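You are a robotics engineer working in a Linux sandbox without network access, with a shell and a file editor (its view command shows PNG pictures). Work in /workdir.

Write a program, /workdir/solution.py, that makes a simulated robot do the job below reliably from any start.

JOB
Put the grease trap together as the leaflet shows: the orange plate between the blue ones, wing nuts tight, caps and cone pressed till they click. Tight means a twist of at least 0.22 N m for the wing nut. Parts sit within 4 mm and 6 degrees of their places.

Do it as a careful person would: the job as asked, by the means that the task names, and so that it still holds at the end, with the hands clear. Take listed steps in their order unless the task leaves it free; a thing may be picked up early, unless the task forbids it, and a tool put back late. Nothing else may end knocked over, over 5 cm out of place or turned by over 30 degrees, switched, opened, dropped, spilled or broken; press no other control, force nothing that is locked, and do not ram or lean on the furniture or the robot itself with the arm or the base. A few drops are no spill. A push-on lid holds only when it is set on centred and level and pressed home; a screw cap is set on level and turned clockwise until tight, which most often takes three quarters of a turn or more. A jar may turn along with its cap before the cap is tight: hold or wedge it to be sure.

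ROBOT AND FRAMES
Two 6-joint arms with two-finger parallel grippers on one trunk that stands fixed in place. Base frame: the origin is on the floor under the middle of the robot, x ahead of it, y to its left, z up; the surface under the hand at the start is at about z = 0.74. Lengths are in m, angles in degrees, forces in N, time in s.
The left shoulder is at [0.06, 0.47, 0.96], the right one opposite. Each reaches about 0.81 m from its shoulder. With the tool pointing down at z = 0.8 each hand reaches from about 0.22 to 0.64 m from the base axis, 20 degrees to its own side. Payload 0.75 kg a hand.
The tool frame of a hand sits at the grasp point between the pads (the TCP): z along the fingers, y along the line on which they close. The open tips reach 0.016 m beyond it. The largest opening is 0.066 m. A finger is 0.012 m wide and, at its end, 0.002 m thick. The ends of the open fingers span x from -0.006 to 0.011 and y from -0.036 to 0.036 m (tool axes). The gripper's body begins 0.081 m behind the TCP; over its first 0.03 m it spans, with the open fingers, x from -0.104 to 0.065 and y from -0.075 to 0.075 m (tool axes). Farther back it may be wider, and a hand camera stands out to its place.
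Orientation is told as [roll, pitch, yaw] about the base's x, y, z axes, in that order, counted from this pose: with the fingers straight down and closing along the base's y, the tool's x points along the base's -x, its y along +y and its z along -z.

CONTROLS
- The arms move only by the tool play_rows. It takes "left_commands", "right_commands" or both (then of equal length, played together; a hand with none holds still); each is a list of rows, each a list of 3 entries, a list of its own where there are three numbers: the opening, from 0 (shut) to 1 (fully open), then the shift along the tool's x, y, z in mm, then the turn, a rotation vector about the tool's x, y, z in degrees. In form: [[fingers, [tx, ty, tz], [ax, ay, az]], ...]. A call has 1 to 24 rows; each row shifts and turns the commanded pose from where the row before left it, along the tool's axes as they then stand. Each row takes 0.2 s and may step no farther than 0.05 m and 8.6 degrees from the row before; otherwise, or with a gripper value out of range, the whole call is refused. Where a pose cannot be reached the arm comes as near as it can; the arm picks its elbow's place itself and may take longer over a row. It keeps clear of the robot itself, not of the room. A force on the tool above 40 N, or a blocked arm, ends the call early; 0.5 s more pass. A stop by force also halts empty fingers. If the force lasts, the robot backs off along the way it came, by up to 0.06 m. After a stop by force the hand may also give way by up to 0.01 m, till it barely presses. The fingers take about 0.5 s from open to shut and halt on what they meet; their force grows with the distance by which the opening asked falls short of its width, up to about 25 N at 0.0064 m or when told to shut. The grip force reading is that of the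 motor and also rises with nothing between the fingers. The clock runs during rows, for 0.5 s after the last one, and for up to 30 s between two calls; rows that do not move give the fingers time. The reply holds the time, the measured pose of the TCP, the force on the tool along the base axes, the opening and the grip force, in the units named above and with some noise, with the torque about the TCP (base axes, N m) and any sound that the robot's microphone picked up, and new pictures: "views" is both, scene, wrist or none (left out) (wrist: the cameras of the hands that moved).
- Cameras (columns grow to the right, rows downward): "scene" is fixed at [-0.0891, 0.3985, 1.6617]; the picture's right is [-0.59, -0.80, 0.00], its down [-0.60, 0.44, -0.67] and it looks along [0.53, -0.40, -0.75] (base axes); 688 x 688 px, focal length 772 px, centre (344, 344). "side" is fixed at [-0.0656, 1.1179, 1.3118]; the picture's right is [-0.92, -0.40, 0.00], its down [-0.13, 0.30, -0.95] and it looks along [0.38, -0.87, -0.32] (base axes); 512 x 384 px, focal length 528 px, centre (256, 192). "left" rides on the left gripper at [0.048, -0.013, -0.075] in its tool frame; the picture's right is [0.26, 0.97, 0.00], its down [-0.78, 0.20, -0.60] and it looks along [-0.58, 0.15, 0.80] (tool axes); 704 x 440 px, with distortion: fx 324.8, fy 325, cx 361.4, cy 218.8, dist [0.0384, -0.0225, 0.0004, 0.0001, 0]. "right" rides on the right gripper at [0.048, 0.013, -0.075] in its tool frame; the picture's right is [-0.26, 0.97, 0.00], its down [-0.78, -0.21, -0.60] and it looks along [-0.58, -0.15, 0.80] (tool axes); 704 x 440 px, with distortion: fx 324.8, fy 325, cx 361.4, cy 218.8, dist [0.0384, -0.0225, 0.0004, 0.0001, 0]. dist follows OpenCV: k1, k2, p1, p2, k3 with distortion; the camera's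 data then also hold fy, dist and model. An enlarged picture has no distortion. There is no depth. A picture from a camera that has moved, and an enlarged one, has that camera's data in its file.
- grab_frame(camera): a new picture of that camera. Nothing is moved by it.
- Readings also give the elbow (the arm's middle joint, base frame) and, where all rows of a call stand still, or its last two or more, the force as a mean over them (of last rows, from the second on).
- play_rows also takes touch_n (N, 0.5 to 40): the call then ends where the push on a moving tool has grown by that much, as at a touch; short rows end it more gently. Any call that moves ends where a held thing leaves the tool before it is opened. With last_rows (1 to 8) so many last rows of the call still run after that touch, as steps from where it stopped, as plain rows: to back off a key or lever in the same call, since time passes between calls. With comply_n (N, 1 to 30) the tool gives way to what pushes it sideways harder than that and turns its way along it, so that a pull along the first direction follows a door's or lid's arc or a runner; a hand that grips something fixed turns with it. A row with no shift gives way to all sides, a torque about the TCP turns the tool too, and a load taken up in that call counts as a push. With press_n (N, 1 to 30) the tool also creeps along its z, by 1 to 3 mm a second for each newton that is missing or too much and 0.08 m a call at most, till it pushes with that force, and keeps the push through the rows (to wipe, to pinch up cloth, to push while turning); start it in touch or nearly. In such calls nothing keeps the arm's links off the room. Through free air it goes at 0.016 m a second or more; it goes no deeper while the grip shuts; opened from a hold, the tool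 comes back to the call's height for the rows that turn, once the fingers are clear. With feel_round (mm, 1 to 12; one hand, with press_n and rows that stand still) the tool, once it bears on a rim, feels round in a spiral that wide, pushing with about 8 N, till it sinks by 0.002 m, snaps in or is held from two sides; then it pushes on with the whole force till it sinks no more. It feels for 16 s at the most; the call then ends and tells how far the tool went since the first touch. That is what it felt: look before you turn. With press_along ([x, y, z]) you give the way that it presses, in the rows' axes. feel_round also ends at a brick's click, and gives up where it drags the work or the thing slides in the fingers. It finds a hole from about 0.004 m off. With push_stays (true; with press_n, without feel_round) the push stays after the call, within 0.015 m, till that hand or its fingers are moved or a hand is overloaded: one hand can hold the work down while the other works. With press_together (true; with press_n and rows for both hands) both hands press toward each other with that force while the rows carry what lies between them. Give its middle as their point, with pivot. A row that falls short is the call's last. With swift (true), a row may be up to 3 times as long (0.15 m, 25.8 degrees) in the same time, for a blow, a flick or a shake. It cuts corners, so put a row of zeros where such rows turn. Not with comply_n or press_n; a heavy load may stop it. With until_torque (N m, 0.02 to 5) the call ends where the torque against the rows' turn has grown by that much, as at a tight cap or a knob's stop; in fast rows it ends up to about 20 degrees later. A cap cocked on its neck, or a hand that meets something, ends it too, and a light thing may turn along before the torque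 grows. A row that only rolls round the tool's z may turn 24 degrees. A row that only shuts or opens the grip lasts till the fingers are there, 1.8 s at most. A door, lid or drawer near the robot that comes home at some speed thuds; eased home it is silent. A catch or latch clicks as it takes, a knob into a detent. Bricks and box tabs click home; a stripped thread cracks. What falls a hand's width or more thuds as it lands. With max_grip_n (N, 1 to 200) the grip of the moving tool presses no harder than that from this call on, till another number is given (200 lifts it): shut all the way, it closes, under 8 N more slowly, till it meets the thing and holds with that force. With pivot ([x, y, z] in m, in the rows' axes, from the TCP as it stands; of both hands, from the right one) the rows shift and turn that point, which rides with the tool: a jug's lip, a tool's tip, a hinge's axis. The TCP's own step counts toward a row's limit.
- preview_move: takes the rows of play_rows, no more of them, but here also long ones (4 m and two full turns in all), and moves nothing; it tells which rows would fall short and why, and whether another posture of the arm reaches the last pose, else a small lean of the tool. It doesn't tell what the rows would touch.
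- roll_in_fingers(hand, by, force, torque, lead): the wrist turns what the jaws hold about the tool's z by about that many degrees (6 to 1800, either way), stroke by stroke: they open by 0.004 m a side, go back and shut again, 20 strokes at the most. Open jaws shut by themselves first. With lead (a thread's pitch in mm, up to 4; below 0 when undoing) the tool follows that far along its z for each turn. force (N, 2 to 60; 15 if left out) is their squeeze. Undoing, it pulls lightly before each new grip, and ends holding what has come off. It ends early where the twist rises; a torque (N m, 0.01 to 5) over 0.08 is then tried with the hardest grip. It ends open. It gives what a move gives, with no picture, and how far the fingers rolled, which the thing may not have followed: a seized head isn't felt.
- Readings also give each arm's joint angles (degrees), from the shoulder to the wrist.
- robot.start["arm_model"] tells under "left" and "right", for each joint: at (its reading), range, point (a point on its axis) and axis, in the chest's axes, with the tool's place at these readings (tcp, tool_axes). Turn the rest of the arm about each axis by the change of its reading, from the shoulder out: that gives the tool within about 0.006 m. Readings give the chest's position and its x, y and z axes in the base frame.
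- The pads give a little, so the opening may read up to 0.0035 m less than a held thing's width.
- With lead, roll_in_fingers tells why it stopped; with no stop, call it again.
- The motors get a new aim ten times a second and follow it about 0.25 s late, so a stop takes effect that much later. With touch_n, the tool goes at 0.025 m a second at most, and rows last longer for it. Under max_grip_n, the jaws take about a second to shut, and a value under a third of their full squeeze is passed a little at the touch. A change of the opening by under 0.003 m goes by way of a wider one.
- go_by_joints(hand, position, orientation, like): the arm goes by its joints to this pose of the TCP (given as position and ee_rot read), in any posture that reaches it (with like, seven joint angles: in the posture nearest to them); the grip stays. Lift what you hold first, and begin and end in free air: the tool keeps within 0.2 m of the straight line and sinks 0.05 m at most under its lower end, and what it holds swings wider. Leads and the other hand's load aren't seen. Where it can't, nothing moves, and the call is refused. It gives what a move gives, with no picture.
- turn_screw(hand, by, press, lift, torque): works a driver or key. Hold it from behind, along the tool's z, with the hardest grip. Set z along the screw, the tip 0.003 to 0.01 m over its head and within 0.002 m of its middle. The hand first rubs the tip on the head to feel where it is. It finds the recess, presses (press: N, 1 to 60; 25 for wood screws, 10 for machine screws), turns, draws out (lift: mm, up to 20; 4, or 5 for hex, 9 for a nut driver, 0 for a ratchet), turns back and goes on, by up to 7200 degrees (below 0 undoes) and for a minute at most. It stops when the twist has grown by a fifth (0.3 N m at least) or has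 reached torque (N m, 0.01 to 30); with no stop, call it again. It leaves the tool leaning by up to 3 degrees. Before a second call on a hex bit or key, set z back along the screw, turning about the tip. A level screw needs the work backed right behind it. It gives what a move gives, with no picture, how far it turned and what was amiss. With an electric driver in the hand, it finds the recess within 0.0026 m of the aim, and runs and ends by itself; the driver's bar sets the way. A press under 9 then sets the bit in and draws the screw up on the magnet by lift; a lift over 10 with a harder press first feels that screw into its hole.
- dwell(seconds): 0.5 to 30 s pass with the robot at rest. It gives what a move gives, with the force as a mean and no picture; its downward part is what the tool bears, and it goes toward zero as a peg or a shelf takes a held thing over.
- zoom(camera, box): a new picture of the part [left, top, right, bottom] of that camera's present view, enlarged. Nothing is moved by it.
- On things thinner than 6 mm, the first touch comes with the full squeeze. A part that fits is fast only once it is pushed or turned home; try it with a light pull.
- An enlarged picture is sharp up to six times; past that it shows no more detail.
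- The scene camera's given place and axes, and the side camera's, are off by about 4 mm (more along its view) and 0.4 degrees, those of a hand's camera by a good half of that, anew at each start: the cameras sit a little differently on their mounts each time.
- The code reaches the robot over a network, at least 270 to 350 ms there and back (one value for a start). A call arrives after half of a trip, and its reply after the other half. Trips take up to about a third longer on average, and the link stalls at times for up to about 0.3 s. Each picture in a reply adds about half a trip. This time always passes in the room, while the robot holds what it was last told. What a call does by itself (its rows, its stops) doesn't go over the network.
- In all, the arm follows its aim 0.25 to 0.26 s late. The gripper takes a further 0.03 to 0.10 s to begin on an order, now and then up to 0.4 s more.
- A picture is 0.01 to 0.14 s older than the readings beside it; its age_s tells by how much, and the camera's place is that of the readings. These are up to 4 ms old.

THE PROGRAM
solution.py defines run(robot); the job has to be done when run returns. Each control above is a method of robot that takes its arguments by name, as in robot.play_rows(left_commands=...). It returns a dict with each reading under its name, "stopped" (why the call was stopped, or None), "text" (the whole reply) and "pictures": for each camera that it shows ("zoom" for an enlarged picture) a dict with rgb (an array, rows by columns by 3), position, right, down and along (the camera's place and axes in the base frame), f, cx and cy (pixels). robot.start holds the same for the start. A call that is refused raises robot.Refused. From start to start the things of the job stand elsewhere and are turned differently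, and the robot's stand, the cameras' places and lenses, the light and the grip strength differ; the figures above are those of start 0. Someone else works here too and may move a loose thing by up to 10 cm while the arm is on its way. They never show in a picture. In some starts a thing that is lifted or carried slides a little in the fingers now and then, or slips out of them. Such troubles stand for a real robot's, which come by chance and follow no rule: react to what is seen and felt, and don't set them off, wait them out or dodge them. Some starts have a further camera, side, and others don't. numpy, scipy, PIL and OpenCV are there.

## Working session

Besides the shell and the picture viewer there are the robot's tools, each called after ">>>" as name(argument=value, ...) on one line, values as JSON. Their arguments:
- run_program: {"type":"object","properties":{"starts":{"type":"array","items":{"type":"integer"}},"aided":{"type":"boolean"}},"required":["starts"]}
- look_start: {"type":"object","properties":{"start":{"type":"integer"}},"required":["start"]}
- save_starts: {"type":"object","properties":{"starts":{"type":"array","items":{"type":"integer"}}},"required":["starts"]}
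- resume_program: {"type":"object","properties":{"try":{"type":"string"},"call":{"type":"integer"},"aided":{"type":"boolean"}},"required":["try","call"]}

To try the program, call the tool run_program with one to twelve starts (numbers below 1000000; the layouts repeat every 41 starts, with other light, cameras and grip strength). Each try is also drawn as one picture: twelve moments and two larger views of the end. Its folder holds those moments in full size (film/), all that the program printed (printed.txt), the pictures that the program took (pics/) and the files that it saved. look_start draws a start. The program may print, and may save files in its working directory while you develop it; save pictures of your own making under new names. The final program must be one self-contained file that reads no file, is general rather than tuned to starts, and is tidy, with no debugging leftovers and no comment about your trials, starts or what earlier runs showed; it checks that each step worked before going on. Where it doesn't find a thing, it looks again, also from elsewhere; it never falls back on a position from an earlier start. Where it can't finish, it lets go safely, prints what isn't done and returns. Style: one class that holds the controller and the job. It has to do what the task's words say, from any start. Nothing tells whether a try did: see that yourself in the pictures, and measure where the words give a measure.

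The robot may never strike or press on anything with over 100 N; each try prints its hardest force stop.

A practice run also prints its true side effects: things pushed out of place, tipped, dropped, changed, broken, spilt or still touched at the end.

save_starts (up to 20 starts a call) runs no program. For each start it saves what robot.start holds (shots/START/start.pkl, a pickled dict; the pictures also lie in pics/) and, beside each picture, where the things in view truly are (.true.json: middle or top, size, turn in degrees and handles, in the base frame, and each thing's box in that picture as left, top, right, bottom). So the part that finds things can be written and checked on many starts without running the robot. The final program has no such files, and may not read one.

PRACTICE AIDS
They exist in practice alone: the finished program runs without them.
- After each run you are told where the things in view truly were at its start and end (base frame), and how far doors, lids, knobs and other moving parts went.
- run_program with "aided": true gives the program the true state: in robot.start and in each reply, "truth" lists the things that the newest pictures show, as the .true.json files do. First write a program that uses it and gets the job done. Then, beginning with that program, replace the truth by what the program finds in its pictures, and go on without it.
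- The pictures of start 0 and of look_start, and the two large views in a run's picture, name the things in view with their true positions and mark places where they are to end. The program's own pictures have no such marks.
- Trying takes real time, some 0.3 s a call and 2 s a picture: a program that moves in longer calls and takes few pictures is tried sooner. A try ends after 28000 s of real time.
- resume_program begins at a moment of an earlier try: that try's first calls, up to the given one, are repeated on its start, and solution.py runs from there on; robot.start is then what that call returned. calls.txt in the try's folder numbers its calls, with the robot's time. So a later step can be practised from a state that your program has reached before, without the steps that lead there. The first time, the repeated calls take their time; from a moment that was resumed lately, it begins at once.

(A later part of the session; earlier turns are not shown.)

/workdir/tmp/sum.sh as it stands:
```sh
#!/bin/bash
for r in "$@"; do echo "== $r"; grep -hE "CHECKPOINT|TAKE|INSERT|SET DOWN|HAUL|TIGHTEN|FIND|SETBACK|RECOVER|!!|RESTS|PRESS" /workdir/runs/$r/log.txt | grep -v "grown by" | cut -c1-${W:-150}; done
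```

>>> run_program(starts=[60,61], aided=true)

```text
start 60: the program ran to its end; ended at 2326 s after 1010 calls; force stops 4, the hardest at 40 N; side effects: none; picture: runs/032_start60/film.png
truly, at the start (base frame, m): baffle plate middle [0.59, 0.208, 0.801], turned -63.0 degrees; weir plate middle [0.566, 0.257, 0.801], turned -63.0 degrees; baffle plate middle [0.615, 0.159, 0.801], turned -63.0 degrees; scrap basket middle [0.432, 0.013, 0.774], turned -177.0 degrees; standpipe middle [0.392, -0.306, 0.782], turned -1.0 degrees; trap lid middle [0.572, -0.461, 0.756], turned 178.0 degrees; pipe cap middle [0.479, -0.115, 0.748], turned 85.0 degrees; wing nut middle [0.423, -0.143, 0.752], turned -93.0 degrees; wing nut middle [0.395, -0.208, 0.752], turned -106.0 degrees; inlet cone middle [0.502, -0.202, 0.768], turned 102.0 degrees; vent cap middle [0.574, -0.327, 0.749], turned 91.0 degrees; slotted drying block middle [0.59, 0.208, 0.767], turned -63.0 degrees; grease trap tank middle [0.635, -0.1, 0.808], turned -90.0 degrees
truly, at the end (base frame, m): baffle plate middle [0.428, -0.039, 0.801], turned -92.0 degrees; weir plate middle [0.429, 0.011, 0.801], turned -92.0 degrees; baffle plate middle [0.43, 0.061, 0.801], turned -92.0 degrees; scrap basket middle [0.433, 0.111, 0.818], turned 88.0 degrees; standpipe middle [0.426, -0.081, 0.79], turned 55.0 degrees; trap lid middle [0.429, 0.016, 0.875], turned -92.0 degrees; pipe cap middle [0.426, -0.081, 0.83], turned -3.0 degrees; wing nut middle [0.432, 0.169, 0.876], turned -61.0 degrees; wing nut middle [0.424, -0.135, 0.876], turned 0.0 degrees; inlet cone middle [0.432, 0.109, 0.892], turned 134.0 degrees; vent cap middle [0.427, -0.082, 0.874], turned 105.0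 degrees
Setback: the move was stopped: stopped in row 3 (left hand): the force on the tool passed its limit at 40 N (the readings are from after the stop); the commanded pose is now the measured one
Setback: the move was stopped: stopped in row 3 (left hand): the force on the tool passed its limit at 40 N (the readings are from after the stop); the commanded pose is now the measured one
Setback: the move was stopped: stopped in row 3 (left hand): the force on the tool passed its limit at 40 N (the readings are from after the stop); the commanded pose is now the measured one
Setback: the move was stopped: stopped in row 3 (left hand): the force on the tool passed its limit at 40 N (the readings are from after the stop); the commanded pose is now the measured one
Setback: not where it was: cap
Setback: the vent doesn't go into its place
Setback: the vent doesn't go into its place
The grease trap is put together.

start 61: the program ran to its end; ended at 1186 s after 463 calls; force stops 0; side effects: trap pipe on the floor; picture: runs/032_start61/film.png
truly, at the start (base frame, m): baffle plate middle [0.587, 0.371, 0.801], turned -109.0 degrees; weir plate middle [0.605, 0.423, 0.801], turned -109.0 degrees; baffle plate middle [0.569, 0.319, 0.801], turned -109.0 degrees; scrap basket middle [0.374, 0.165, 0.774], turned -172.0 degrees; standpipe middle [0.467, 0.141, 0.782], turned 72.0 degrees; trap lid middle [0.489, -0.31, 0.756], turned -8.0 degrees; pipe cap middle [0.449, -0.016, 0.748], turned -98.0 degrees; wing nut middle [0.469, 0.059, 0.752], turned -93.0 degrees; wing nut middle [0.37, 0.004, 0.752], turned 39.0 degrees; inlet cone middle [0.452, -0.1, 0.768], turned 88.0 degrees; vent cap middle [0.38, -0.139, 0.749], turned 32.0 degrees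; grease trap tank middle [0.585, 0.0, 0.808], turned -90.0 degrees
truly, at the end (base frame, m): baffle plate middle [0.587, 0.371, 0.801], turned -109.0 degrees; weir plate middle [0.605, 0.423, 0.801], turned -109.0 degrees; baffle plate middle [0.569, 0.319, 0.801], turned -109.0 degrees; scrap basket middle [0.364, 0.327, 0.774], turned -179.0 degrees; standpipe middle [-0.047, -0.633, 0.018], turned 110.0 degrees; trap lid middle [0.489, -0.31, 0.756], turned -8.0 degrees; pipe cap middle [0.386, -0.468, 0.748], turned 74.0 degrees; wing nut middle [0.471, 0.062, 0.752], turned -94.0 degrees; wing nut middle [0.528, 0.229, 0.752], turned 166.0 degrees; inlet cone middle [0.452, -0.1, 0.768], turned 88.0 degrees; vent cap middle [0.38, -0.139, 0.749], turned 32.0 degrees; slotted drying block middle [0.587, 0.371, 0.767], turned -109.0 degrees
Setback: the move was stopped: stopped in row 12 (right hand): the held thing left the tool; the commanded pose is now the measured one
Setback: that wasn't the pipe
Setback: that wasn't the pipe
Setback: that wasn't the pipe
Setback: these can't be found: pipe
Setback: that wasn't the pipe
Setback: the fingers missed the pipe
Setback: the fingers missed the pipe
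Setback: the fingers missed the pipe
Setback: the fingers missed the pipe
Setback: the fingers missed the pipe
Setback: not where it was: pipe
Setback: the fingers missed the nut out
Setback: the fingers missed the nut out
Setback: the fingers missed the nut out
Setback: the fingers missed the nut out
Setback: the fingers missed the nut out
Not done: basket, baffle in, baffle out, weir, pipe, cap, lid, nut in, nut out, cone, vent
```

```bash
cd /workdir && W=170 tmp/sum.sh 032_start60 | head -150
```

```text
== 032_start60
[2 t0 r5] FIND {'nut out', 'vent', 'lid', 'cone', 'tank', 'rack', 'nut in', 'basket', 'baffle out', 'weir', 'cap', 'baffle in', 'pipe'}
[20 t57 r96] CHECKPOINT surveyed
[20 t57 r98] TAKE basket left tilt 10 cost 0.8
[32 t83 r130] SET DOWN basket left [0.46 0.36 0.74]
[44 t108 r174] TAKE cap right tilt 0 cost 0.4
[57 t144 r220] SET DOWN cap right [ 0.5  -0.32  0.74]
[70 t171 r273] TAKE nut in right tilt 10 cost 0.2
[78 t194 r299] SET DOWN nut in right [ 0.4  -0.    0.74]
[90 t214 r331] TAKE nut in left tilt 10 cost 0.6
[101 t244 r361] SET DOWN nut in left [0.6  0.42 0.74]
[113 t270 r399] TAKE nut out right tilt 10 cost 0.1
[121 t292 r425] SET DOWN nut out right [ 0.4  -0.24  0.74]
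[132 t310 r451] TAKE cone right tilt 20 cost 0.9
[142 t329 r474] SET DOWN cone right [ 0.66 -0.32  0.74]
[156 t357 r516] CHECKPOINT haul
[156 t357 r516] HAUL [0.44 0.02 0.74]
[175 t396 r563]   !! play_rows stopped in row 3 (left hand): the force on the tool passed its limit at 40 N (the readings are from after the stop); the commanded pose is 
[175 t396 r563] SETBACK the move was stopped: stopped in row 3 (left hand): the force on the tool passed its limit at 40 N (the readings are from after the stop); the com
[176 t398 r565] CHECKPOINT setback
[176 t398 r565] RECOVER
[186 t414 r588] FIND {'tank'}
[193 t444 r626] CHECKPOINT haul
[193 t444 r626] HAUL [0.44 0.02 0.74]
[212 t483 r671]   !! play_rows stopped in row 3 (left hand): the force on the tool passed its limit at 40 N (the readings are from after the stop); the commanded pose is 
[212 t483 r671] SETBACK the move was stopped: stopped in row 3 (left hand): the force on the tool passed its limit at 40 N (the readings are from after the stop); the com
[213 t485 r674] CHECKPOINT setback
[213 t485 r674] RECOVER
[223 t501 r693] FIND {'tank'}
[230 t530 r726] CHECKPOINT haul
[230 t530 r726] HAUL [0.44 0.02 0.74]
[248 t568 r766]   !! play_rows stopped in row 3 (left hand): the force on the tool passed its limit at 40 N (the readings are from after the stop); the commanded pose is 
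[248 t568 r766] SETBACK the move was stopped: stopped in row 3 (left hand): the force on the tool passed its limit at 40 N (the readings are from after the stop); the com
[249 t570 r768] CHECKPOINT setback
[249 t570 r768] RECOVER
[259 t585 r789] FIND {'tank'}
[266 t615 r827] CHECKPOINT haul
[266 t615 r827] HAUL [0.44 0.02 0.74]
[281 t649 r874]   !! play_rows stopped in row 3 (left hand): the force on the tool passed its limit at 40 N (the readings are from after the stop); the commanded pose is 
[281 t649 r874] SETBACK the move was stopped: stopped in row 3 (left hand): the force on the tool passed its limit at 40 N (the readings are from after the stop); the com
[282 t650 r877] CHECKPOINT setback
[282 t650 r877] RECOVER
[292 t666 r899] FIND {'tank'}
[299 t694 r936] CHECKPOINT haul
[299 t694 r936] HAUL [0.44 0.02 0.74]
[334 t765 r1039] CHECKPOINT hauled
[334 t765 r1039] TAKE basket left tilt 0 cost 0.1
[343 t787 r1066] INSERT basket
[370 t829 r1130] RESTS -0.0
[376 t839 r1144] CHECKPOINT basket
[376 t839 r1144] TAKE baffle in left tilt 35 cost 4.8
[387 t860 r1170] INSERT baffle in
[414 t900 r1233] RESTS -0.9
[420 t910 r1248] CHECKPOINT baffle in
[420 t910 r1248] TAKE baffle out left tilt 35 cost 3.0
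[427 t923 r1269] INSERT baffle out
[455 t966 r1338] RESTS -1.5
[461 t976 r1351] CHECKPOINT baffle out
[461 t976 r1351] TAKE weir left tilt 20 cost 1.4
[469 t991 r1372] INSERT weir
[502 t1042 r1454] RESTS -1.6
[508 t1051 r1468] CHECKPOINT weir
[508 t1051 r1468] TAKE pipe right tilt 10 cost 0.2
[519 t1077 r1501] INSERT pipe
[529 t1102 r1545]   !! play_rows stopped in row 4 (right hand): it sank and bears again, or is held from two sides; the commanded pose is now the measured one {'the right
[530 t1103 r1547] PRESS 9 height -1.0 clicks 0 [-5.1  -4.5  -0.6   0.19 -0.11 -0.06]
[531 t1103 r1551] RESTS -0.1
[537 t1116 r1568] CHECKPOINT pipe
[537 t1116 r1569] TAKE cap right tilt 0 cost 0.4
[540 t1124 r1580] SETBACK not where it was: cap
[541 t1127 r1582] CHECKPOINT setback
[541 t1127 r1582] RECOVER
[545 t1134 r1589] FIND {'cap'}
[549 t1141 r1605] TAKE cap right tilt 0 cost 0.4
[556 t1158 r1624] INSERT cap
[570 t1186 r1675]   !! play_rows stopped in row 4 (right hand): it sank and bears again, or is held from two sides; the commanded pose is now the measured one {'the right
[571 t1187 r1676] PRESS 9 height 0.8 clicks 1 [ 0.5   1.8   1.1  -0.03  0.01  0.  ]
[571 t1187 r1676] RESTS 0.8
[576 t1195 r1686] CHECKPOINT cap
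[576 t1195 r1686] TAKE lid right tilt 20 cost 1.2
[584 t1211 r1707] INSERT lid
[605 t1246 r1768] RESTS 1.2
[611 t1257 r1784] CHECKPOINT lid
[611 t1257 r1784] TAKE nut in left tilt 0 cost 1.3
[620 t1278 r1812] INSERT nut in
[630 t1314 r1896]   !! play_rows None {'the left tool went since the first touch': [-0.0003, 0.0004, -0.0008]}
[631 t1315 r1898] PRESS 5 height 7.5 clicks 1 [ 4.1  -4.4  -3.1   0.15 -0.09 -0.1 ]
[632 t1315 r1902] RESTS 9.5
[639 t1331 r1931] CHECKPOINT tighten nut in
[639 t1331 r1931] TIGHTEN nut in
[672 t1441 r2084]   !! play_rows stopped in row 10 (left hand): the torque grew by the amount asked; the commanded pose is now the measured one {}
[686 t1465 r2126] CHECKPOINT nut in
[686 t1465 r2126] TAKE nut out right tilt 0 cost 2.9
[697 t1493 r2150] INSERT nut out
[709 t1523 r2195]   !! play_rows stopped in row 4 (right hand): it sank and bears again, or is held from two sides; the commanded pose is now the measured one {'the right
[710 t1524 r2197] PRESS 5 height 8.0 clicks 1 [-6.5  -6.   -7.8   0.28 -0.24  0.01]
[711 t1524 r2199] RESTS 8.8
[718 t1538 r2217] CHECKPOINT tighten nut out
[718 t1538 r2217] TIGHTEN nut out
[752 t1653 r2379]   !! play_rows stopped in row 11 (right hand): the torque grew by the amount asked; the commanded pose is now the measured one {}
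[766 t1676 r2421] CHECKPOINT nut out
[766 t1676 r2421] TAKE cone right tilt 42 cost 2.6
[775 t1695 r2444] INSERT cone
[789 t1741 r2527]   !! play_rows None {'the right tool went since the first touch': [-0.0009, -0.0021, -0.0023]}
[790 t1742 r2529] PRESS 9 height 13.6 clicks 1 [-0.7  -2.1  -1.2  -0.07  0.09  0.03]
[807 t1773 r2585]   !! play_rows stopped in row 4 (right hand): it sank and bears again, or is held from two sides; the commanded pose is now the measured one {'the right
[808 t1774 r2587] PRESS 9 height -0.8 clicks 2 [ 1.4   2.4   0.5   0.06 -0.12 -0.05]
[808 t1774 r2587] RESTS -0.8
[813 t1783 r2596] CHECKPOINT cone
[813 t1783 r2598] TAKE vent right tilt 10 cost 1.4
[822 t1802 r2621] INSERT vent
[833 t1830 r2668]   !! play_rows stopped in row 4 (right hand): it sank and bears again, or is held from two sides; the commanded pose is now the measured one {'the right
[834 t1831 r2672] PRESS 9 height 0.0 clicks 2 [ 0.5   3.    2.    0.03  0.   -0.01]
[836 t1839 r2697]   !! play_rows stopped in row 4 (right hand): it sank and bears again, or is held from two sides; the commanded pose is now the measured one {'the right
[837 t1840 r2700] PRESS 17 height -0.9 clicks 2 [ 2.4   3.7   0.7  -0.11  0.11 -0.03]
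[839 t1845 r2719]   !! play_rows stopped in row 4 (right hand): it sank and bears again, or is held from two sides; the commanded pose is now the measured one {'the right
[840 t1846 r2722] PRESS 26 height -1.1 clicks 2 [ 2.1   2.8  -1.1  -0.09  0.17 -0.04]
[852 t1868 r2771]   !! play_rows stopped in row 4 (right hand): it sank and bears again, or is held from two sides; the commanded pose is now the measured one {'the right
[853 t1869 r2773] PRESS 9 height 1.6 clicks 2 [-0.3  -1.5   1.8   0.21 -0.09 -0.03]
[855 t1888 r2828]   !! play_rows None {'the right tool went since the first touch': [-0.0005, -0.0008, -0.0013]}
[856 t1890 r2831] PRESS 17 height -1.3 clicks 2 [ 0.5   0.6   0.6  -0.02  0.08 -0.02]
[858 t1908 r2886]   !! play_rows None {'the right tool went since the first touch': [-0.0005, 0.0003, -0.0001]}
[859 t1910 r2890] PRESS 26 height 0.5 clicks 2 [-0.5  -0.7   3.    0.22 -0.01  0.05]
[874 t1940 r2952]   !! play_rows stopped in row 4 (right hand): it sank and bears again, or is held from two sides; the commanded pose is now the measured one {'the right
[875 t1942 r2956] PRESS 9 height 1.3 clicks 2 [-2.8  -3.2  -2.3   0.14 -0.17  0.04]
[877 t1961 r3013]   !! play_rows None {'the right tool went since the first touch': [-0.0005, -0.0003, -0.0002]}
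[878 t1962 r3017] PRESS 17 height 1.6 clicks 2 [-1.5  -1.4  -1.7   0.13 -0.12  0.04]
[880 t1981 r3073]   !! play_rows None {'the right tool went since the first touch': [-0.0009, -0.0002, -0.0002]}
[881 t1982 r3076] PRESS 26 height 1.0 clicks 2 [-1.6  -1.9  -2.9   0.09 -0.16  0.03]
[885 t1988 r3092] SETBACK the vent doesn't go into its place
[886 t1989 r3094] CHECKPOINT setback
[886 t1989 r3094] RECOVER
[887 t1991 r3096] INSERT vent
[896 t2021 r3166]   !! play_rows None {'the right tool went since the first touch': [-0.0008, -0.0003, 0.0]}
[897 t2022 r3170] PRESS 9 height 1.6 clicks 2 [-1.6  -3.4   2.4   0.21  0.    0.04]
[899 t2041 r3218]   !! play_rows None {'the right tool went since the first touch': [-0.0006, -0.0011, 0.0]}
[900 t2042 r3221] PRESS 17 height 1.6 clicks 2 [ 1.6   1.4   0.7  -0.1   0.17 -0.08]
[902 t2061 r3271]   !! play_rows None {'the right tool went since the first touch': [-0.001, -0.0013, 0.0001]}
[903 t2062 r3273] PRESS 26 height 2.1 clicks 2 [ 1.9   1.7  -0.1  -0.08  0.14 -0.07]
[917 t2087 r3325]   !! play_rows stopped in row 4 (right hand): it sank and bears again, or is held from two sides; the commanded pose is now the measured one {'the right
[918 t2088 r3328] PRESS 9 height 1.6 clicks 2 [2.3  1.4  1.3  0.22 0.05 0.08]
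[920 t2108 r3380]   !! play_rows None {'the right tool went since the first touch': [-0.0012, -0.0013, 0.0]}
[921 t2109 r3383] PRESS 17 height 1.1 clicks 2 [ 2.3   4.2   1.8  -0.25  0.11 -0.03]
[923 t2128 r3440]   !! play_rows None {'the right tool went since the first touch': [-0.0012, -0.0017, 0.0]}
[924 t2129 r3444] PRESS 26 height 1.8 clicks 2 [ 2.2   1.1  -1.    0.1  -0.01  0.03]
[937 t2156 r3508]   !! play_rows stopped in row 4 (right hand): it sank and bears again, or is held from two sides; the commanded pose is now the measured one {'the right
[938 t2157 r3511] PRESS 9 height 1.7 clicks 2 [ 0.7  -0.5  -1.1   0.24 -0.05  0.05]
[940 t2176 r3580]   !! play_rows None {'the right tool went since the first touch': [-0.001, 0.0, -0.0002]}
[941 t2177 r3583] PRESS 17 height 1.5 clicks 2 [-0.6  -1.4  -2.4   0.15 -0.09  0.14]
[943 t2196 r3657]   !! play_rows None {'the right tool went since the first touch': [-0.0015, -0.0014, 0.0001]}
```

```bash
cd /workdir && W=170 tmp/sum.sh 032_start61 | head -90
```

```text
== 032_start61
[2 t0 r5] FIND {'weir', 'basket', 'vent', 'pipe', 'baffle in', 'nut out', 'rack', 'lid', 'nut in', 'tank', 'baffle out', 'cone', 'cap'}
[21 t57 r98] CHECKPOINT surveyed
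[21 t57 r99] TAKE basket left tilt 0 cost 0.1
[32 t78 r128] SET DOWN basket left [0.37 0.33 0.74]
[43 t96 r158] TAKE pipe right tilt 49 cost 4.4
[58 t131 r207] SET DOWN pipe right [ 0.39 -0.47  0.74]
[60 t142 r226]   !! play_rows stopped in row 12 (right hand): the held thing left the tool; the commanded pose is now the measured one {'heard': 'thud, thud'}
[60 t142 r226] SETBACK the move was stopped: stopped in row 12 (right hand): the held thing left the tool; the commanded pose is now the measured one
[61 t144 r227] CHECKPOINT setback
[61 t144 r227] RECOVER
[63 t146 r230] FIND {'pipe'}
[91 t229 r374] SETBACK that wasn't the pipe
[92 t231 r375] CHECKPOINT setback
[92 t231 r375] RECOVER
[92 t231 r375] FIND {'pipe'}
[109 t285 r464] SETBACK that wasn't the pipe
[110 t288 r467] CHECKPOINT setback
[110 t288 r467] RECOVER
[110 t288 r467] FIND {'pipe'}
[129 t346 r570] SETBACK that wasn't the pipe
[130 t348 r572] CHECKPOINT setback
[130 t348 r572] RECOVER
[130 t348 r572] FIND {'pipe'}
[190 t552 r932] SETBACK these can't be found: pipe
[191 t553 r934] CHECKPOINT setback
[191 t553 r934] RECOVER
[191 t553 r934] FIND {'pipe'}
[218 t636 r1091] SETBACK that wasn't the pipe
[219 t638 r1093] CHECKPOINT setback
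[219 t638 r1093] RECOVER
[219 t638 r1093] FIND {'pipe'}
[227 t668 r1136] TAKE pipe right tilt 49 cost 4.2
[233 t686 r1153] SETBACK the fingers missed the pipe
[234 t687 r1154] CHECKPOINT setback
[234 t687 r1154] RECOVER
[238 t694 r1160] TAKE pipe right tilt 49 cost 5.0
[243 t703 r1171] SETBACK the fingers missed the pipe
[244 t704 r1172] CHECKPOINT setback
[244 t704 r1172] RECOVER
[248 t710 r1178] TAKE pipe right tilt 49 cost 5.0
[257 t724 r1192] SETBACK the fingers missed the pipe
[258 t726 r1193] CHECKPOINT setback
[258 t726 r1193] RECOVER
[262 t732 r1200] TAKE pipe right tilt 49 cost 4.9
[271 t747 r1216] SETBACK the fingers missed the pipe
[272 t748 r1217] CHECKPOINT setback
[272 t748 r1217] RECOVER
[276 t755 r1223] TAKE pipe right tilt 49 cost 5.0
[283 t767 r1237] SETBACK the fingers missed the pipe
[284 t768 r1239] CHECKPOINT setback
[284 t768 r1239] RECOVER
[288 t774 r1247] TAKE pipe right tilt 49 cost 5.0
[290 t777 r1253] SETBACK not where it was: pipe
[291 t780 r1255] CHECKPOINT setback
[291 t780 r1255] RECOVER
[291 t780 r1255] FIND {'pipe'}
[342 t933 r1532] TAKE cap right tilt 28 cost 1.3
[350 t954 r1557] SET DOWN cap right [ 0.39 -0.47  0.74]
[363 t983 r1606] TAKE nut in left tilt 10 cost 0.5
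[376 t1014 r1643] SET DOWN nut in left [0.53 0.23 0.74]
[389 t1041 r1684] TAKE nut out right tilt 45 cost 5.1
[403 t1077 r1721] SETBACK the fingers missed the nut out
[404 t1078 r1722] CHECKPOINT setback
[404 t1078 r1722] RECOVER
[408 t1085 r1730] TAKE nut out right tilt 45 cost 5.1
[415 t1097 r1743] SETBACK the fingers missed the nut out
[416 t1099 r1744] CHECKPOINT setback
[416 t1099 r1744] RECOVER
[420 t1105 r1752] TAKE nut out right tilt 45 cost 5.1
[427 t1117 r1764] SETBACK the fingers missed the nut out
[428 t1118 r1766] CHECKPOINT setback
[428 t1118 r1766] RECOVER
[432 t1126 r1776] TAKE nut out right tilt 45 cost 5.1
[442 t1142 r1793] SETBACK the fingers missed the nut out
[443 t1144 r1795] CHECKPOINT setback
[443 t1144 r1795] RECOVER
[447 t1150 r1804] TAKE nut out right tilt 45 cost 5.3
[455 t1163 r1822] SETBACK the fingers missed the nut out
[456 t1165 r1824] CHECKPOINT setback
[456 t1165 r1824] RECOVER
```

View /workdir/runs/032_start61/film.png

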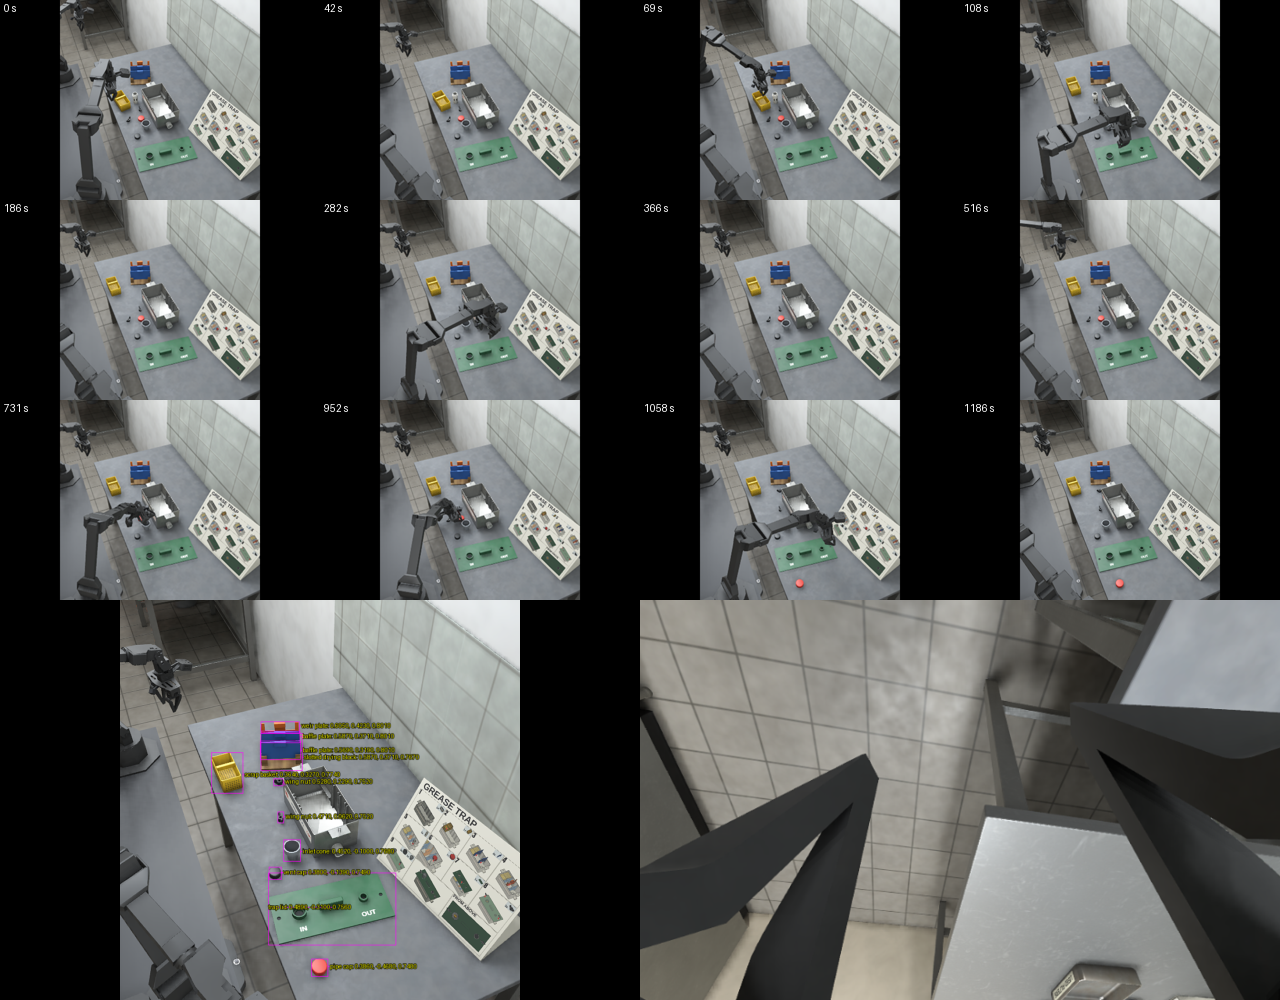

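```bash
cd /workdir && awk '/TAKE pipe right tilt 49 cost 4.4/,/FIND/' runs/032_start61/log.txt | cut -c1-220 | head -70; echo; grep -n "TAKE pipe" runs/031_start2/log.txt | head; awk '/TAKE pipe/{c++} c==1' runs/031_start2/log.txt | cut -c1-200 | head -40
```

```text
[43 t96 r158] TAKE pipe right tilt 49 cost 4.4
[44 t102 r164]  drive l 16 to [0.25 0.54 0.96] miss [-0.49  0.35  2.33] [-0.1 -0.4 -0.2] F [4.3 0.8 0.5] op 66.1 {'rest': 2}
[46 t112 r176]  drive r 39 to [ 0.33 -0.12  0.99] miss [  0.09   2.12 -10.1 ] [-0.7  0.7 -0.3] F [-6.5 -9.3 -3.6] op 65.9 {'rest': 2}
[47 t112 r178] picture v021_right.jpg
[47 t112 r179]    tank       ok  m0.75 n386 s1 step [-8.22  3.32  2.3 ] [0.37 0.15 1.21] | est-true [6.04 1.81 0.63] yaw -0 lean 0.1/0
[47 t112 r179]    lid        ok  m0.64 n432 s5 step [ 0.46  0.01 -1.66] [ 0.05 -0.28 -0.  ] | est-true [4.95 1.48 0.22] yaw -0 lean 0.0/0
[48 t118 r184]  drive r 14 to [0.47 0.14 0.88] miss [-0.15 -0.42 -7.97] [-0.7  0.6 -0.1] F [-10.4 -14.6   1.7] op 65.9 {'rest': 2}
[49 t118 r187] picture v022_right.jpg
[49 t118 r187]    tank       ok  m0.86 n68 s3 step [-0.76  3.4  -0.55] [-0.05  0.11 -0.05] | est-true [6.1  1.94 0.67] yaw -0 lean 0.1/0
[49 t118 r188]    rack       ok  m0.79 n295 s9 step [-0.9  -1.26 -1.5 ] [-0.12 -0.11 -0.12] | est-true [7.25 3.04 0.28] yaw -0 lean 0.1/0
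[49 t118 r188]    pipe       ok  m0.83 n209 s9 step [ 0.51 -0.39 -1.22] [ 0.12 -0.05  0.41] | est-true [6.3  2.59 0.4 ] yaw 4 lean 0.0/0
[50 t121 r190]  drive r  3 to [0.47 0.14 0.85] miss [ 0.43 -1.3  -0.17] [-0.1 -0.1 -0.1] F [2.5 2.5 3.1] op 44.9 
[51 t122 r192]  drive r  2 to [0.47 0.14 0.83] miss [-0.62 -0.29 -2.02] [-0.1 -0.   0.3] F [ -9.1 -12.9   3.8] op 44.9 
[52 t124 r193]  drive r  1 to [0.47 0.14 0.83] miss [ 0.98 -1.1  -1.43] [-0.2  0.1 -0.2] F [ 0.2  0.3 -5.9] op 44.9 
[53 t125 r195]  drive r  1 to [0.47 0.14 0.83] miss [ 1.09 -0.49 -0.03] [-0.  -0.  -0.2] F [11.5 13.9 -5.6] op 44.9 
[54 t126 r196]  drive r  1 to [0.47 0.14 0.83] miss [-0.73 -1.18 -4.04] [-0.2 -0.1  0.1] F [ 8.  10.2 -6.2] op 44.9 
[55 t128 r198]  drive r  1 to [0.47 0.14 0.83] miss [ 0.08 -0.06 -0.24] [-0.  -0.2  0.2] F [-3.3 -3.7 -3.5] op 44.9 
[56 t129 r200]  opening 0 [29.9]
[57 t131 r203]  drive r  4 to [0.47 0.14 0.86] miss [1.15 2.68 3.57] [ 0.6 -0.4  0.1] F [ 3.4  7.  -5.4] op 29.9 {'rest': 2}
[58 t131 r206] picture v023_right.jpg
[58 t131 r206]    tank       ok  m0.90 n117 s2 step [ 0.06  0.4  -0.97] [ 0.09 -0.02 -0.14] | est-true [6.08 2.13 0.73] yaw -0 lean 0.1/0
[58 t131 r206]    rack       ok  m0.80 n122 s1 step [-0.43  0.15  0.21] [ 0.12 -0.02  0.04] | est-true [7.19 2.99 0.31] yaw -0 lean 0.1/0
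[58 t131 r207]    pipe       ok  m0.59 n354 s6 step [-0.62 -1.52  2.25] [-0.27 -0.37 -0.07] | est-true [5.64 1.87 0.9 ] yaw 0 lean 0.9/2
[58 t131 r207] SET DOWN pipe right [ 0.39 -0.47  0.74]
[60 t142 r226]   !! play_rows stopped in row 12 (right hand): the held thing left the tool; the commanded pose is now the measured one {'heard': 'thud, thud'}
[60 t142 r226] SETBACK the move was stopped: stopped in row 12 (right hand): the held thing left the tool; the commanded pose is now the measured one
[61 t144 r227] CHECKPOINT setback
[61 t144 r227] RECOVER
[63 t146 r230] FIND {'pipe'}

221:[135 t300 r323] TAKE pipe left tilt 10 cost 0.1
258:[158 t347 r373] TAKE pipe right tilt 0 cost 0.0
296:[184 t406 r433] TAKE pipe right tilt 0 cost 0.0
687:[459 t907 r1046] TAKE pipe right tilt 0 cost 0.0
[135 t300 r323] TAKE pipe left tilt 10 cost 0.1
[137 t312 r330]  drive r 25 to [ 0.23 -0.68  0.96] miss [0.14 2.37 2.54] [-0.9 -0.8  0.3] F [ 3.9 -4.1  0.3] op 65.9 {'rest': 2}
[138 t317 r333]  drive l 20 to [0.42 0.21 0.88] miss [-2.36  2.13 -5.84] [ 0.5  0.6 -0. ] F [-5.9  4.4  1.5] op 66.4 {'rest': 2}
[139 t317 r335] picture v037_left.jpg
[139 t317 r335]    tank       ok  m0.72 n194 s2 step [-0.38  0.81  1.27] [-0.03 -0.1   0.05] | est-true [-1.18 -0.35  0.54] yaw -0 lean 0.1/0
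[139 t317 r335]    rack       ok  m0.83 n181 s4 step [ 0.4  -0.86 -0.39] [-0.13 -0.14 -0.  ] | est-true [-0.84 -0.89  0.26] yaw -0 lean 0.1/0
[139 t317 r336]    pipe       ok  m0.64 n313 s7 step [ 0.63 -0.3  -1.27] [ 0.01 -0.06 -0.77] | est-true [-0.89 -0.51  0.16] yaw -68 lean 0.0/0
[139 t317 r336]    basket     ok  m0.74 n189 s25 step [ 0.32  0.26 -2.07] [0.14 0.04 0.18] | est-true [-0.11 -0.35 -0.48] yaw 0 lean 0.1/0
[140 t320 r337]  drive l  3 to [0.42 0.21 0.85] miss [-0.3  -1.49  0.13] [-0.1 -0.2  0.2] F [ 0.8 -0.7  4.3] op 44.9 
[141 t322 r338]  drive l  2 to [0.42 0.21 0.83] miss [-0.55 -1.37  1.12] [-0.1  0.3 -0.3] F [ 1.7 -0.1  4.2] op 44.9 
[142 t323 r339]  drive l  1 to [0.42 0.21 0.83] miss [0.79 0.33 0.51] [ 0.2 -0.1  0.2] F [ 3.4 -3.7  1.3] op 44.9 
[143 t324 r340]  opening 0 [31.0]
[144 t326 r342]  drive l  4 to [0.42 0.21 0.86] miss [-0.33 -1.24 -4.08] [-0.2  0.2 -0.2] F [-0.1  0.2 -6. ] op 31.0 {'rest': 2}
[145 t326 r344] picture v038_left.jpg
[145 t326 r344]    tank       ok  m0.58 n73 s4 step [0.21 0.01 0.96] [-0.07  0.3   0.07] | est-true [-1.16 -0.4   0.64] yaw -0 lean 0.0/0
[145 t326 r344]    rack       ok  m0.82 n62 s1 step [ 0.33 -0.18  0.47] [ 0.02 -0.06 -0.02] | est-true [-0.63 -0.82  0.38] yaw -0 lean 0.1/0
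[145 t326 r345]    pipe       ok  m0.61 n325 s2 step [ 0.63 -0.21 -1.1 ] [ 0.28  0.47 -0.16] | est-true [-1.41 -1.05 -1.47] yaw -69 lean 0.6/0
[145 t326 r345] SET DOWN pipe left [ 0.34 -0.01  0.74]
[146 t331 r349]  drive l 11 to [ 0.34 -0.01  0.86] miss [-2.06  1.19 -1.67] [ 0.2 -0.1  0.2] F [-5.5 10.7 -1.8] op 30.6 {'rest': 2}
[147 t331 r351] picture v039_left.jpg
[147 t331 r351]    tank       ok  m0.83 n109 s3 step [-1.67 -0.8  -0.26] [-0.2  -0.09 -0.21] | est-true [-1.1  -0.39  0.64] yaw -0 lean 0.0/0
[147 t331 r352]    lid        ok  m0.81 n128 s1 step [-0.18 -0.11  0.38] [-0.01 -0.05 -0.02] | est-true [-0.98 -0.87 -0.05] yaw 0 lean 0.0/0
[147 t331 r352]    pipe       ok  m0.56 n322 s0 step [ 0.07 -0.04 -0.16] [ 0.05 -0.05  0.21] | est-true [-1.5  -0.26 -0.5 ] yaw -71 lean 0.5/0
[148 t334 r355]  drive l  3 to [ 0.34 -0.01  0.84] miss [ 0.06 -0.87 -0.23] [0.2 0.4 0. ] F [ 1.  -2.3  2.5] op 30.6 
[149 t336 r357]  drive l  1 to [ 0.34 -0.01  0.83] miss [ 0.71  2.57 -1.29] [ 0.3 -0.4  0.1] F [  7.1 -12.7  -2.9] op 30.6 {'free': False}
[150 t337 r358]  drive l  1 to [ 0.34 -0.01  0.83] miss [1.02 0.19 1.42] [-0.4 -0.4 -0.3] F [-4.8  8.9  1.9] op 30.6 {'free': False}
[151 t338 r360]  drive l  1 to [ 0.34 -0.01  0.83] miss [1.1  0.28 4.31] [-0.3 -0.4 -0.1] F [-2.4  4.2  4.6] op 30.6 {'free': False}
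[152 t340 r361]  drive l  1 to [ 0.34 -0.01  0.82] miss [ 2.61 -1.77  7.17] [-1.  -0.6 -0.1] F [-0.2 -1.   6.2] op 30.6 {'free': False}
[153 t341 r362]  drive l  1 to [ 0.34 -0.01  0.82] miss [ 2.83 -1.96  7.85] [-1.1 -0.7 -0.1] F [-4.   6.2  6.1] op 30.6 {'free': False}
[154 t342 r364]  drive l  1 to [ 0.35 -0.01  0.83] miss [ 0.33 -0.65 -0.03] [-0.2 -0.3 -0. ] F [  5.4 -10.5   0.4] op 30.6 {'free': False}
[155 t343 r365]  opening 39.0 [39.5]
[156 t345 r366]  drive l  4 to [ 0.35 -0.01  0.85] miss [-0.16  1.02 -0.61] [-0.2 -0.4 -0.2] F [ 0.5 -0.7 -4.9] op 39.5 
[157 t347 r367]  drive l  3 to [ 0.35 -0.01  0.88] miss [ 0.08  0.45 -0.35] [-0.  -0.3 -0.2] F [ 0.5 -1.  -5.8] op 66.1 {'rest': 2}
[158 t347 r369] picture v040_left.jpg
[158 t347 r369]    tank       ok  m0.84 n160 s1 step [-0.71 -0.28 -0.19] [-0.14  0.02 -0.09] | est-true [-1.07 -0.39  0.62] yaw -0 lean 0.0/0
[158 t347 r369]    lid        ok  m0.76 n301 s1 step [ 0.72 -0.07 -0.14] [ 0.06 -0.09  0.08] | est-true [-0.97 -0.88 -0.05] yaw 0 lean 0.0/0
[158 t347 r370]    pipe       ok  m0.67 n305 s4 step [-2.93  1.74 -0.77] [ 0.07  0.06 -0.56] | est-true [-1.31 -0.19  0.31] yaw -73 lean 0.1/0
```

```bash
cd /workdir && awk '/HAUL/{c++} c==1' runs/032_start60/log.txt | grep -E "drive|opening|!!" | cut -c1-200 | head -50;  awk '/HAUL/{c++} c==5' runs/032_start60/log.txt | grep -E "drive|opening|!!" | cut -c1-200 | head -50
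```

```text
[158 t368 r525]  drive l 31 to [ 0.56 -0.    0.91] miss [ -1.82   0.18 -10.22] [ 0.6  0.8 -0. ] F [-14.3   9.3   0.8] op 66.1 {'rest': 2}
[160 t371 r530]  drive l  2 to [ 0.57 -0.    0.88] miss [ 0.97 -0.85 11.3 ] [-0.7 -0.9  0.2] F [ 6.5 -3.7  0.6] op 16.8 
[161 t372 r532]  drive l  2 to [ 0.57 -0.    0.88] miss [ -1.29   0.49 -12.76] [ 0.9  0.6 -0.3] F [-14.7   8.9   0.8] op 16.8 
[162 t374 r533]  drive l  2 to [ 0.57 -0.    0.88] miss [-1.47 -0.47 -3.84] [0.2 0.3 0. ] F [11.6 -8.  -3.3] op 16.8 
[163 t375 r535]  drive l  1 to [ 0.57 -0.    0.88] miss [-0.49 -1.15  2.1 ] [-0.  -0.  -0.1] F [-2.3  1.3 -4. ] op 16.8 
[164 t377 r537]  drive l  3 to [ 0.57 -0.    0.86] miss [-0.25  1.24 -0.54] [-0.4  0.5  0.1] F [-0.4  0.8  2.7] op 16.8 
[165 t378 r538]  drive l  1 to [ 0.57 -0.    0.86] miss [-0.02  0.68 -2.28] [ 0.3 -0.1 -0. ] F [-12.7   8.5   1.7] op 16.8 
[166 t379 r539]  drive l  1 to [ 0.57 -0.    0.86] miss [ 0.64 -0.78  1.36] [-0.1 -0.3 -0.1] F [16.4 -9.4 -3.3] op 16.8 
[167 t381 r540]  drive l  1 to [ 0.57 -0.    0.86] miss [-0.79  0.35 -2.27] [0.1 0.4 0. ] F [ 18.9 -11.5  -4.5] op 16.8 
[168 t382 r541]  drive l  1 to [ 0.57 -0.    0.86] miss [0.42 0.06 0.44] [ 0.2 -0.1 -0. ] F [ 1.5 -0.4 -5.1] op 16.8 
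[169 t387 r546]  drive r 17 to [ 0.57 -0.19  0.91] miss [-2.32  0.27  0.63] [ 0.1  0.1 -0.2] F [0.5 0.2 3.5] op 66.1 {'rest': 2}
[171 t390 r552]  drive r  3 to [ 0.57 -0.19  0.88] miss [ 0.09 -0.44 -0.48] [ 0.2 -0.1 -0.1] F [2.  1.3 2.4] op 16.7 
[172 t392 r553]  drive r  3 to [ 0.57 -0.19  0.86] miss [ 0.09 -0.47 -0.11] [-0.   0.3  0. ] F [-4.1 -2.   2.6] op 16.7 
[173 t393 r555]  opening 0 [3.0, 3.0]
[174 t395 r559]  drive l  4 to [ 0.57 -0.01  0.88] miss [ -0.53   1.32 -11.04] [0.8 0.1 0. ] F [ 23.3 -14.6  -9.4] op 3.0 {'free': False}
[174 t395 r559]  drive r  4 to [ 0.57 -0.19  0.88] miss [ -3.33   1.67 -10.61] [-1.   0.9 -0.5] F [ -3.4   0.4 -15.3] op 3.0 {'free': False}
[175 t396 r563]   !! play_rows stopped in row 3 (left hand): the force on the tool passed its limit at 40 N (the readings are from after the stop); the commanded pose is now the measured one {}
[179 t401 r573]  drive l  1 to [ 0.56 -0.    0.87] miss [-0.27 -0.04 -0.13] [ 0.5 -0.1 -0. ] F [ 5.1 -0.5  2.8] op 3.0 {'free': False}
[180 t403 r575]  opening 11.0 [10.6]
[181 t404 r578]  drive r  1 to [ 0.56 -0.19  0.86] miss [-0.1 -0.   0. ] [ 0. -0. -0.] F [ 4.   0.7 -0.1] op 3.1 {'free': False}
[182 t405 r579]  opening 11.1 [11.2]
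[183 t408 r581]  drive l  5 to [ 0.56 -0.01  0.89] miss [ 0.82 -0.12 -2.27] [0.4 0.1 0.2] F [ 8.  -5.6 -4.2] op 10.6 
[184 t410 r583]  drive l  3 to [ 0.56 -0.01  0.92] miss [-0.51 -0.29 -1.21] [0.1 0.2 0.1] F [ 2.4 -1.7 -4.8] op 66.1 {'rest': 2}
[185 t412 r585]  drive r  5 to [ 0.56 -0.19  0.89] miss [ 1.02 -0.13 -0.07] [-0.3 -0.6 -0.2] F [ 5.4  2.8 -4.6] op 11.2 
[186 t414 r588]  drive r  3 to [ 0.56 -0.19  0.91] miss [-1.34  1.24 -0.61] [0.2 0.1 0. ] F [ 2.1  0.  -5.2] op 65.5 {'rest': 2}
[188 t426 r600]  drive l 38 to [0.19 0.62 0.96] miss [1.68 0.01 5.64] [ 0.8 -1.  -0.1] F [ 0.9 -0.4  4. ] op 66.1 {'rest': 2}
[190 t434 r609]  drive r 29 to [ 0.25 -0.54  0.96] miss [ 1.   -0.81  7.05] [-0.2 -0.8 -0. ] F [0.2 0.4 4.7] op 65.5 {'rest': 2}
[301 t704 r947]  drive l 30 to [0.52 0.01 0.91] miss [ -0.28   1.13 -12.25] [0.2 0.9 0.1] F [-12.1   9.5  -0.4] op 66.2 {'rest': 2}
[303 t707 r952]  drive l  2 to [0.52 0.01 0.88] miss [1.39 0.41 6.93] [-0.2 -0.7 -0.2] F [ 3.3 -2.  -0.6] op 17.0 
[304 t708 r953]  drive l  1 to [0.52 0.01 0.88] miss [-0.13  0.9  -9.77] [0.6 0.4 0.2] F [-4.   2.5  1.6] op 17.0 
[305 t710 r955]  drive l  1 to [0.52 0.01 0.88] miss [-2.19 -0.1  -1.79] [ 0.2  0.4 -0.4] F [ 6.7 -4.1 -4.4] op 17.0 
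[306 t711 r956]  drive l  1 to [0.52 0.01 0.88] miss [ 0.53 -0.61  0.41] [-0.2 -0.3  0.1] F [ 16.  -12.   -2.9] op 17.0 
[307 t713 r958]  drive l  3 to [0.52 0.01 0.86] miss [-0.53 -0.28  0.22] [0.1 0.3 0.2] F [-1.2  1.1  3.5] op 17.0 
[309 t720 r965]  drive r 20 to [ 0.52 -0.18  0.91] miss [-2.93  0.52 -6.83] [ 0.   0.7 -0.1] F [-9.9 -4.6 -0.8] op 65.8 {'rest': 2}
[311 t723 r970]  drive r  3 to [ 0.52 -0.18  0.88] miss [-0.26  0.85 -2.11] [-0.2  0.2  0.3] F [-1.8  0.1  1.7] op 16.0 
[312 t724 r972]  drive r  2 to [ 0.52 -0.18  0.86] miss [-0.    0.58  0.5 ] [ 0.1 -0.  -0.1] F [0.5 0.  3.4] op 16.0 
[313 t726 r974]  opening 0 [2.9, 2.9]
[314 t728 r977]  drive l  4 to [0.52 0.01 0.87] miss [ -2.59   0.08 -11.83] [ 1.1  0.5 -0.4] F [  8.7  -8.3 -11.9] op 2.9 {'free': False}
[314 t728 r977]  drive r  4 to [ 0.52 -0.18  0.88] miss [ -2.81   0.49 -11.81] [-0.6  0.8  0.1] F [  3.1   3.8 -14.2] op 2.9 {'free': False}
[315 t730 r981]  drive l  4 to [0.5  0.01 0.87] miss [ -0.49   0.48 -13.18] [ 0.6  0.1 -0.5] F [ 17.5 -14.2 -12.8] op 2.9 {'free': False}
[315 t730 r981]  drive r  4 to [ 0.49 -0.18  0.88] miss [ -1.73   0.28 -12.81] [-0.6  0.9  0.1] F [ 15.9   9.  -12.4] op 2.9 {'free': False}
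[316 t732 r985]  drive l  4 to [0.47 0.02 0.87] miss [ -1.33  -0.04 -12.02] [ 0.6  0.5 -0.4] F [ 17.8 -16.  -12.6] op 2.9 {'free': False}
[316 t732 r985]  drive r  4 to [ 0.47 -0.17  0.88] miss [ -2.29  -0.24 -11.45] [-0.7  1.1 -0. ] F [ 13.9   8.1 -12. ] op 2.9 {'free': False}
[317 t734 r989]  drive l  4 to [0.45 0.03 0.87] miss [ -1.68  -0.51 -11.96] [ 0.7  0.5 -0.3] F [ 16.  -14.2 -12.3] op 2.9 {'free': False}
[317 t734 r989]  drive r  4 to [ 0.45 -0.16  0.88] miss [ -2.93  -0.57 -11.19] [-0.7  1.1 -0.1] F [ 12.    7.7 -10.9] op 2.9 {'free': False}
[318 t736 r993]  drive l  4 to [0.43 0.04 0.87] miss [ -1.9   -0.31 -11.2 ] [ 0.7  0.8 -0.2] F [ 14.8 -13.6 -15. ] op 2.9 {'free': False}
[318 t736 r993]  drive r  4 to [ 0.43 -0.14  0.88] miss [ -2.81  -0.43 -10.23] [-0.8  1.  -0. ] F [ 9.9  8.5 -9.8] op 2.9 {'free': False}
[319 t737 r997]  drive l  4 to [0.41 0.06 0.87] miss [ -1.81   0.36 -11.22] [ 0.7  0.7 -0.3] F [ 13.9 -13.3 -15.7] op 2.9 {'free': False}
[319 t737 r997]  drive r  4 to [ 0.41 -0.12  0.88] miss [ -3.49  -0.17 -10.26] [-0.9  1.  -0.3] F [  9.7   8.9 -11.2] op 2.9 {'free': False}
[320 t739 r1001]  drive l  4 to [0.4  0.08 0.87] miss [ -2.98   0.37 -10.5 ] [ 0.5  0.9 -0.2] F [ 12.5 -11.6 -15.6] op 2.9 {'free': False}
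[320 t739 r1001]  drive r  4 to [ 0.4  -0.11  0.88] miss [-4.24 -0.08 -8.99] [-1.   0.9 -0.2] F [ 2.1  2.3 -8.4] op 2.9 {'free': False}
[321 t741 r1004]  drive l  4 to [0.38 0.1  0.87] miss [-1.91 -1.16 -8.55] [0.4 0.9 0.1] F [ 11.5 -12.4 -16.5] op 3.1 {'free': False}
[321 t741 r1004]  drive r  4 to [ 0.38 -0.09  0.88] miss [-3.24 -1.93 -6.92] [-0.9  0.9 -0.3] F [-8.7 -8.  -5.9] op 3.0 {'free': False}
[322 t743 r1008]  drive l  4 to [0.37 0.12 0.87] miss [-1.65 -0.35 -8.29] [0.5 0.9 0.1] F [ 11.1 -11.3 -16.8] op 3.1 {'free': False}
[322 t743 r1008]  drive r  4 to [ 0.37 -0.07  0.88] miss [-3.35 -1.32 -7.05] [-0.8  0.7 -0.4] F [-9.8 -7.6 -4.6] op 3.0 {'free': False}
[323 t745 r1011]  drive l  4 to [0.37 0.12 0.87] miss [-2.51  0.76 -7.5 ] [0.8 1.  0.1] F [  5.8  -7.1 -16. ] op 3.1 {'free': False}
[323 t745 r1011]  drive r  4 to [ 0.37 -0.07  0.88] miss [-3.98 -0.38 -6.15] [-0.7  0.9 -0.5] F [  0.1   2.3 -10.5] op 3.0 {'free': False}
[324 t747 r1014]  drive l  4 to [0.37 0.12 0.87] miss [-2.1   1.39 -6.88] [0.7 1.  0. ] F [ -1.2  -1.3 -14.2] op 3.2 {'free': False}
[324 t747 r1014]  drive r  4 to [ 0.37 -0.07  0.88] miss [-3.93  0.15 -5.65] [-0.6  0.9 -0.5] F [ 1.7  4.6 -6.6] op 3.2 {'free': False}
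[325 t749 r1018]  drive l  5 to [0.36 0.12 0.86] miss [-3.86  1.96  0.25] [ 0.2  0.3 -0.8] F [-7.2  9.3  4.5] op 3.0 {'free': False}
[325 t749 r1018]  drive r  5 to [ 0.36 -0.07  0.86] miss [-5.3   0.46  1.18] [-0.3  0.7  0.1] F [-4.8 -5.6 10. ] op 2.8 {'free': False}
[326 t750 r1020]  drive l  1 to [0.36 0.12 0.86] miss [-0.3  -0.01  0.  ] [ 0.   0.1 -0.1] F [-2.8  1.9 -3.3] op 3.0 {'free': False}
[326 t750 r1020]  drive r  1 to [ 0.36 -0.07  0.86] miss [-0.2 -0.   0.1] [-0.1 -0.  -0. ] F [ 0.8  0.5 -0.1] op 2.8 {'free': False}
[327 t752 r1022]  opening 16.6 [16.9, 16.9]
[328 t755 r1025]  drive l  9 to [0.36 0.12 0.9 ] miss [-0.08 -1.22  3.79] [-0.4 -0.6 -0.4] F [ 0.4 -0.6 -5.2] op 16.9 
[329 t757 r1027]  opening 66.0 [66.1]
[331 t761 r1033]  drive r  9 to [ 0.36 -0.07  0.91] miss [ 2.1  -0.57  0.33] [-0.4 -0.2 -0.3] F [ 2.3  3.6 -4.4] op 16.9 
[332 t762 r1034]  opening 66.0 [65.6]
[336 t773 r1046]  drive r 24 to [ 0.25 -0.54  0.96] miss [0.77 0.76 2.95] [ 0.2 -0.6  0.3] F [ 6.  -1.3  0. ] op 65.6 {'rest': 2}
[337 t779 r1052]  drive l 22 to [0.46 0.36 0.86] miss [2.52 0.01 0.95] [ 0.3 -0.3  0.8] F [ 0.5 -0.8  3.3] op 66.1 {'rest': 2}
[339 t782 r1057]  drive l  3 to [0.46 0.36 0.83] miss [ 0.31 -1.62  0.17] [-0.1  0.1 -0.1] F [ 1.1 -0.8  2. ] op 26.0 
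[340 t784 r1059]  drive l  3 to [0.46 0.36 0.81] miss [-0.63  0.02  0.93] [-0.2  0.   0. ] F [-0.6  0.3  3.5] op 26.0 
[341 t785 r1061]  opening 0 [11.4]
[342 t787 r1064]  drive l  4 to [0.46 0.36 0.84] miss [-1.45  1.06 -2.9 ] [ 0.3  0.  -0. ] F [ 1.3 -0.1 -7.3] op 11.4 {'rest': 2}
[345 t796 r1077]  drive l 25 to [0.43 0.11 0.94] miss [-1.83  1.15 -1.11] [ 0.2 -0.2 -0.1] F [0.3 0.2 2.7] op 11.4 {'rest': 2}
[349 t801 r1090]  drive l  1 to [0.43 0.11 0.94] miss [-1.71  0.21  3.38] [-0.2  0.2 -0. ] F [-3.5  3.  -4.1] op 11.4 
[350 t802 r1092]  drive l  1 to [0.43 0.11 0.93] miss [ 0.43 -0.7  -5.85] [0.1 0.2 0. ] F [-3.1  2.8  0.5] op 11.4 
```

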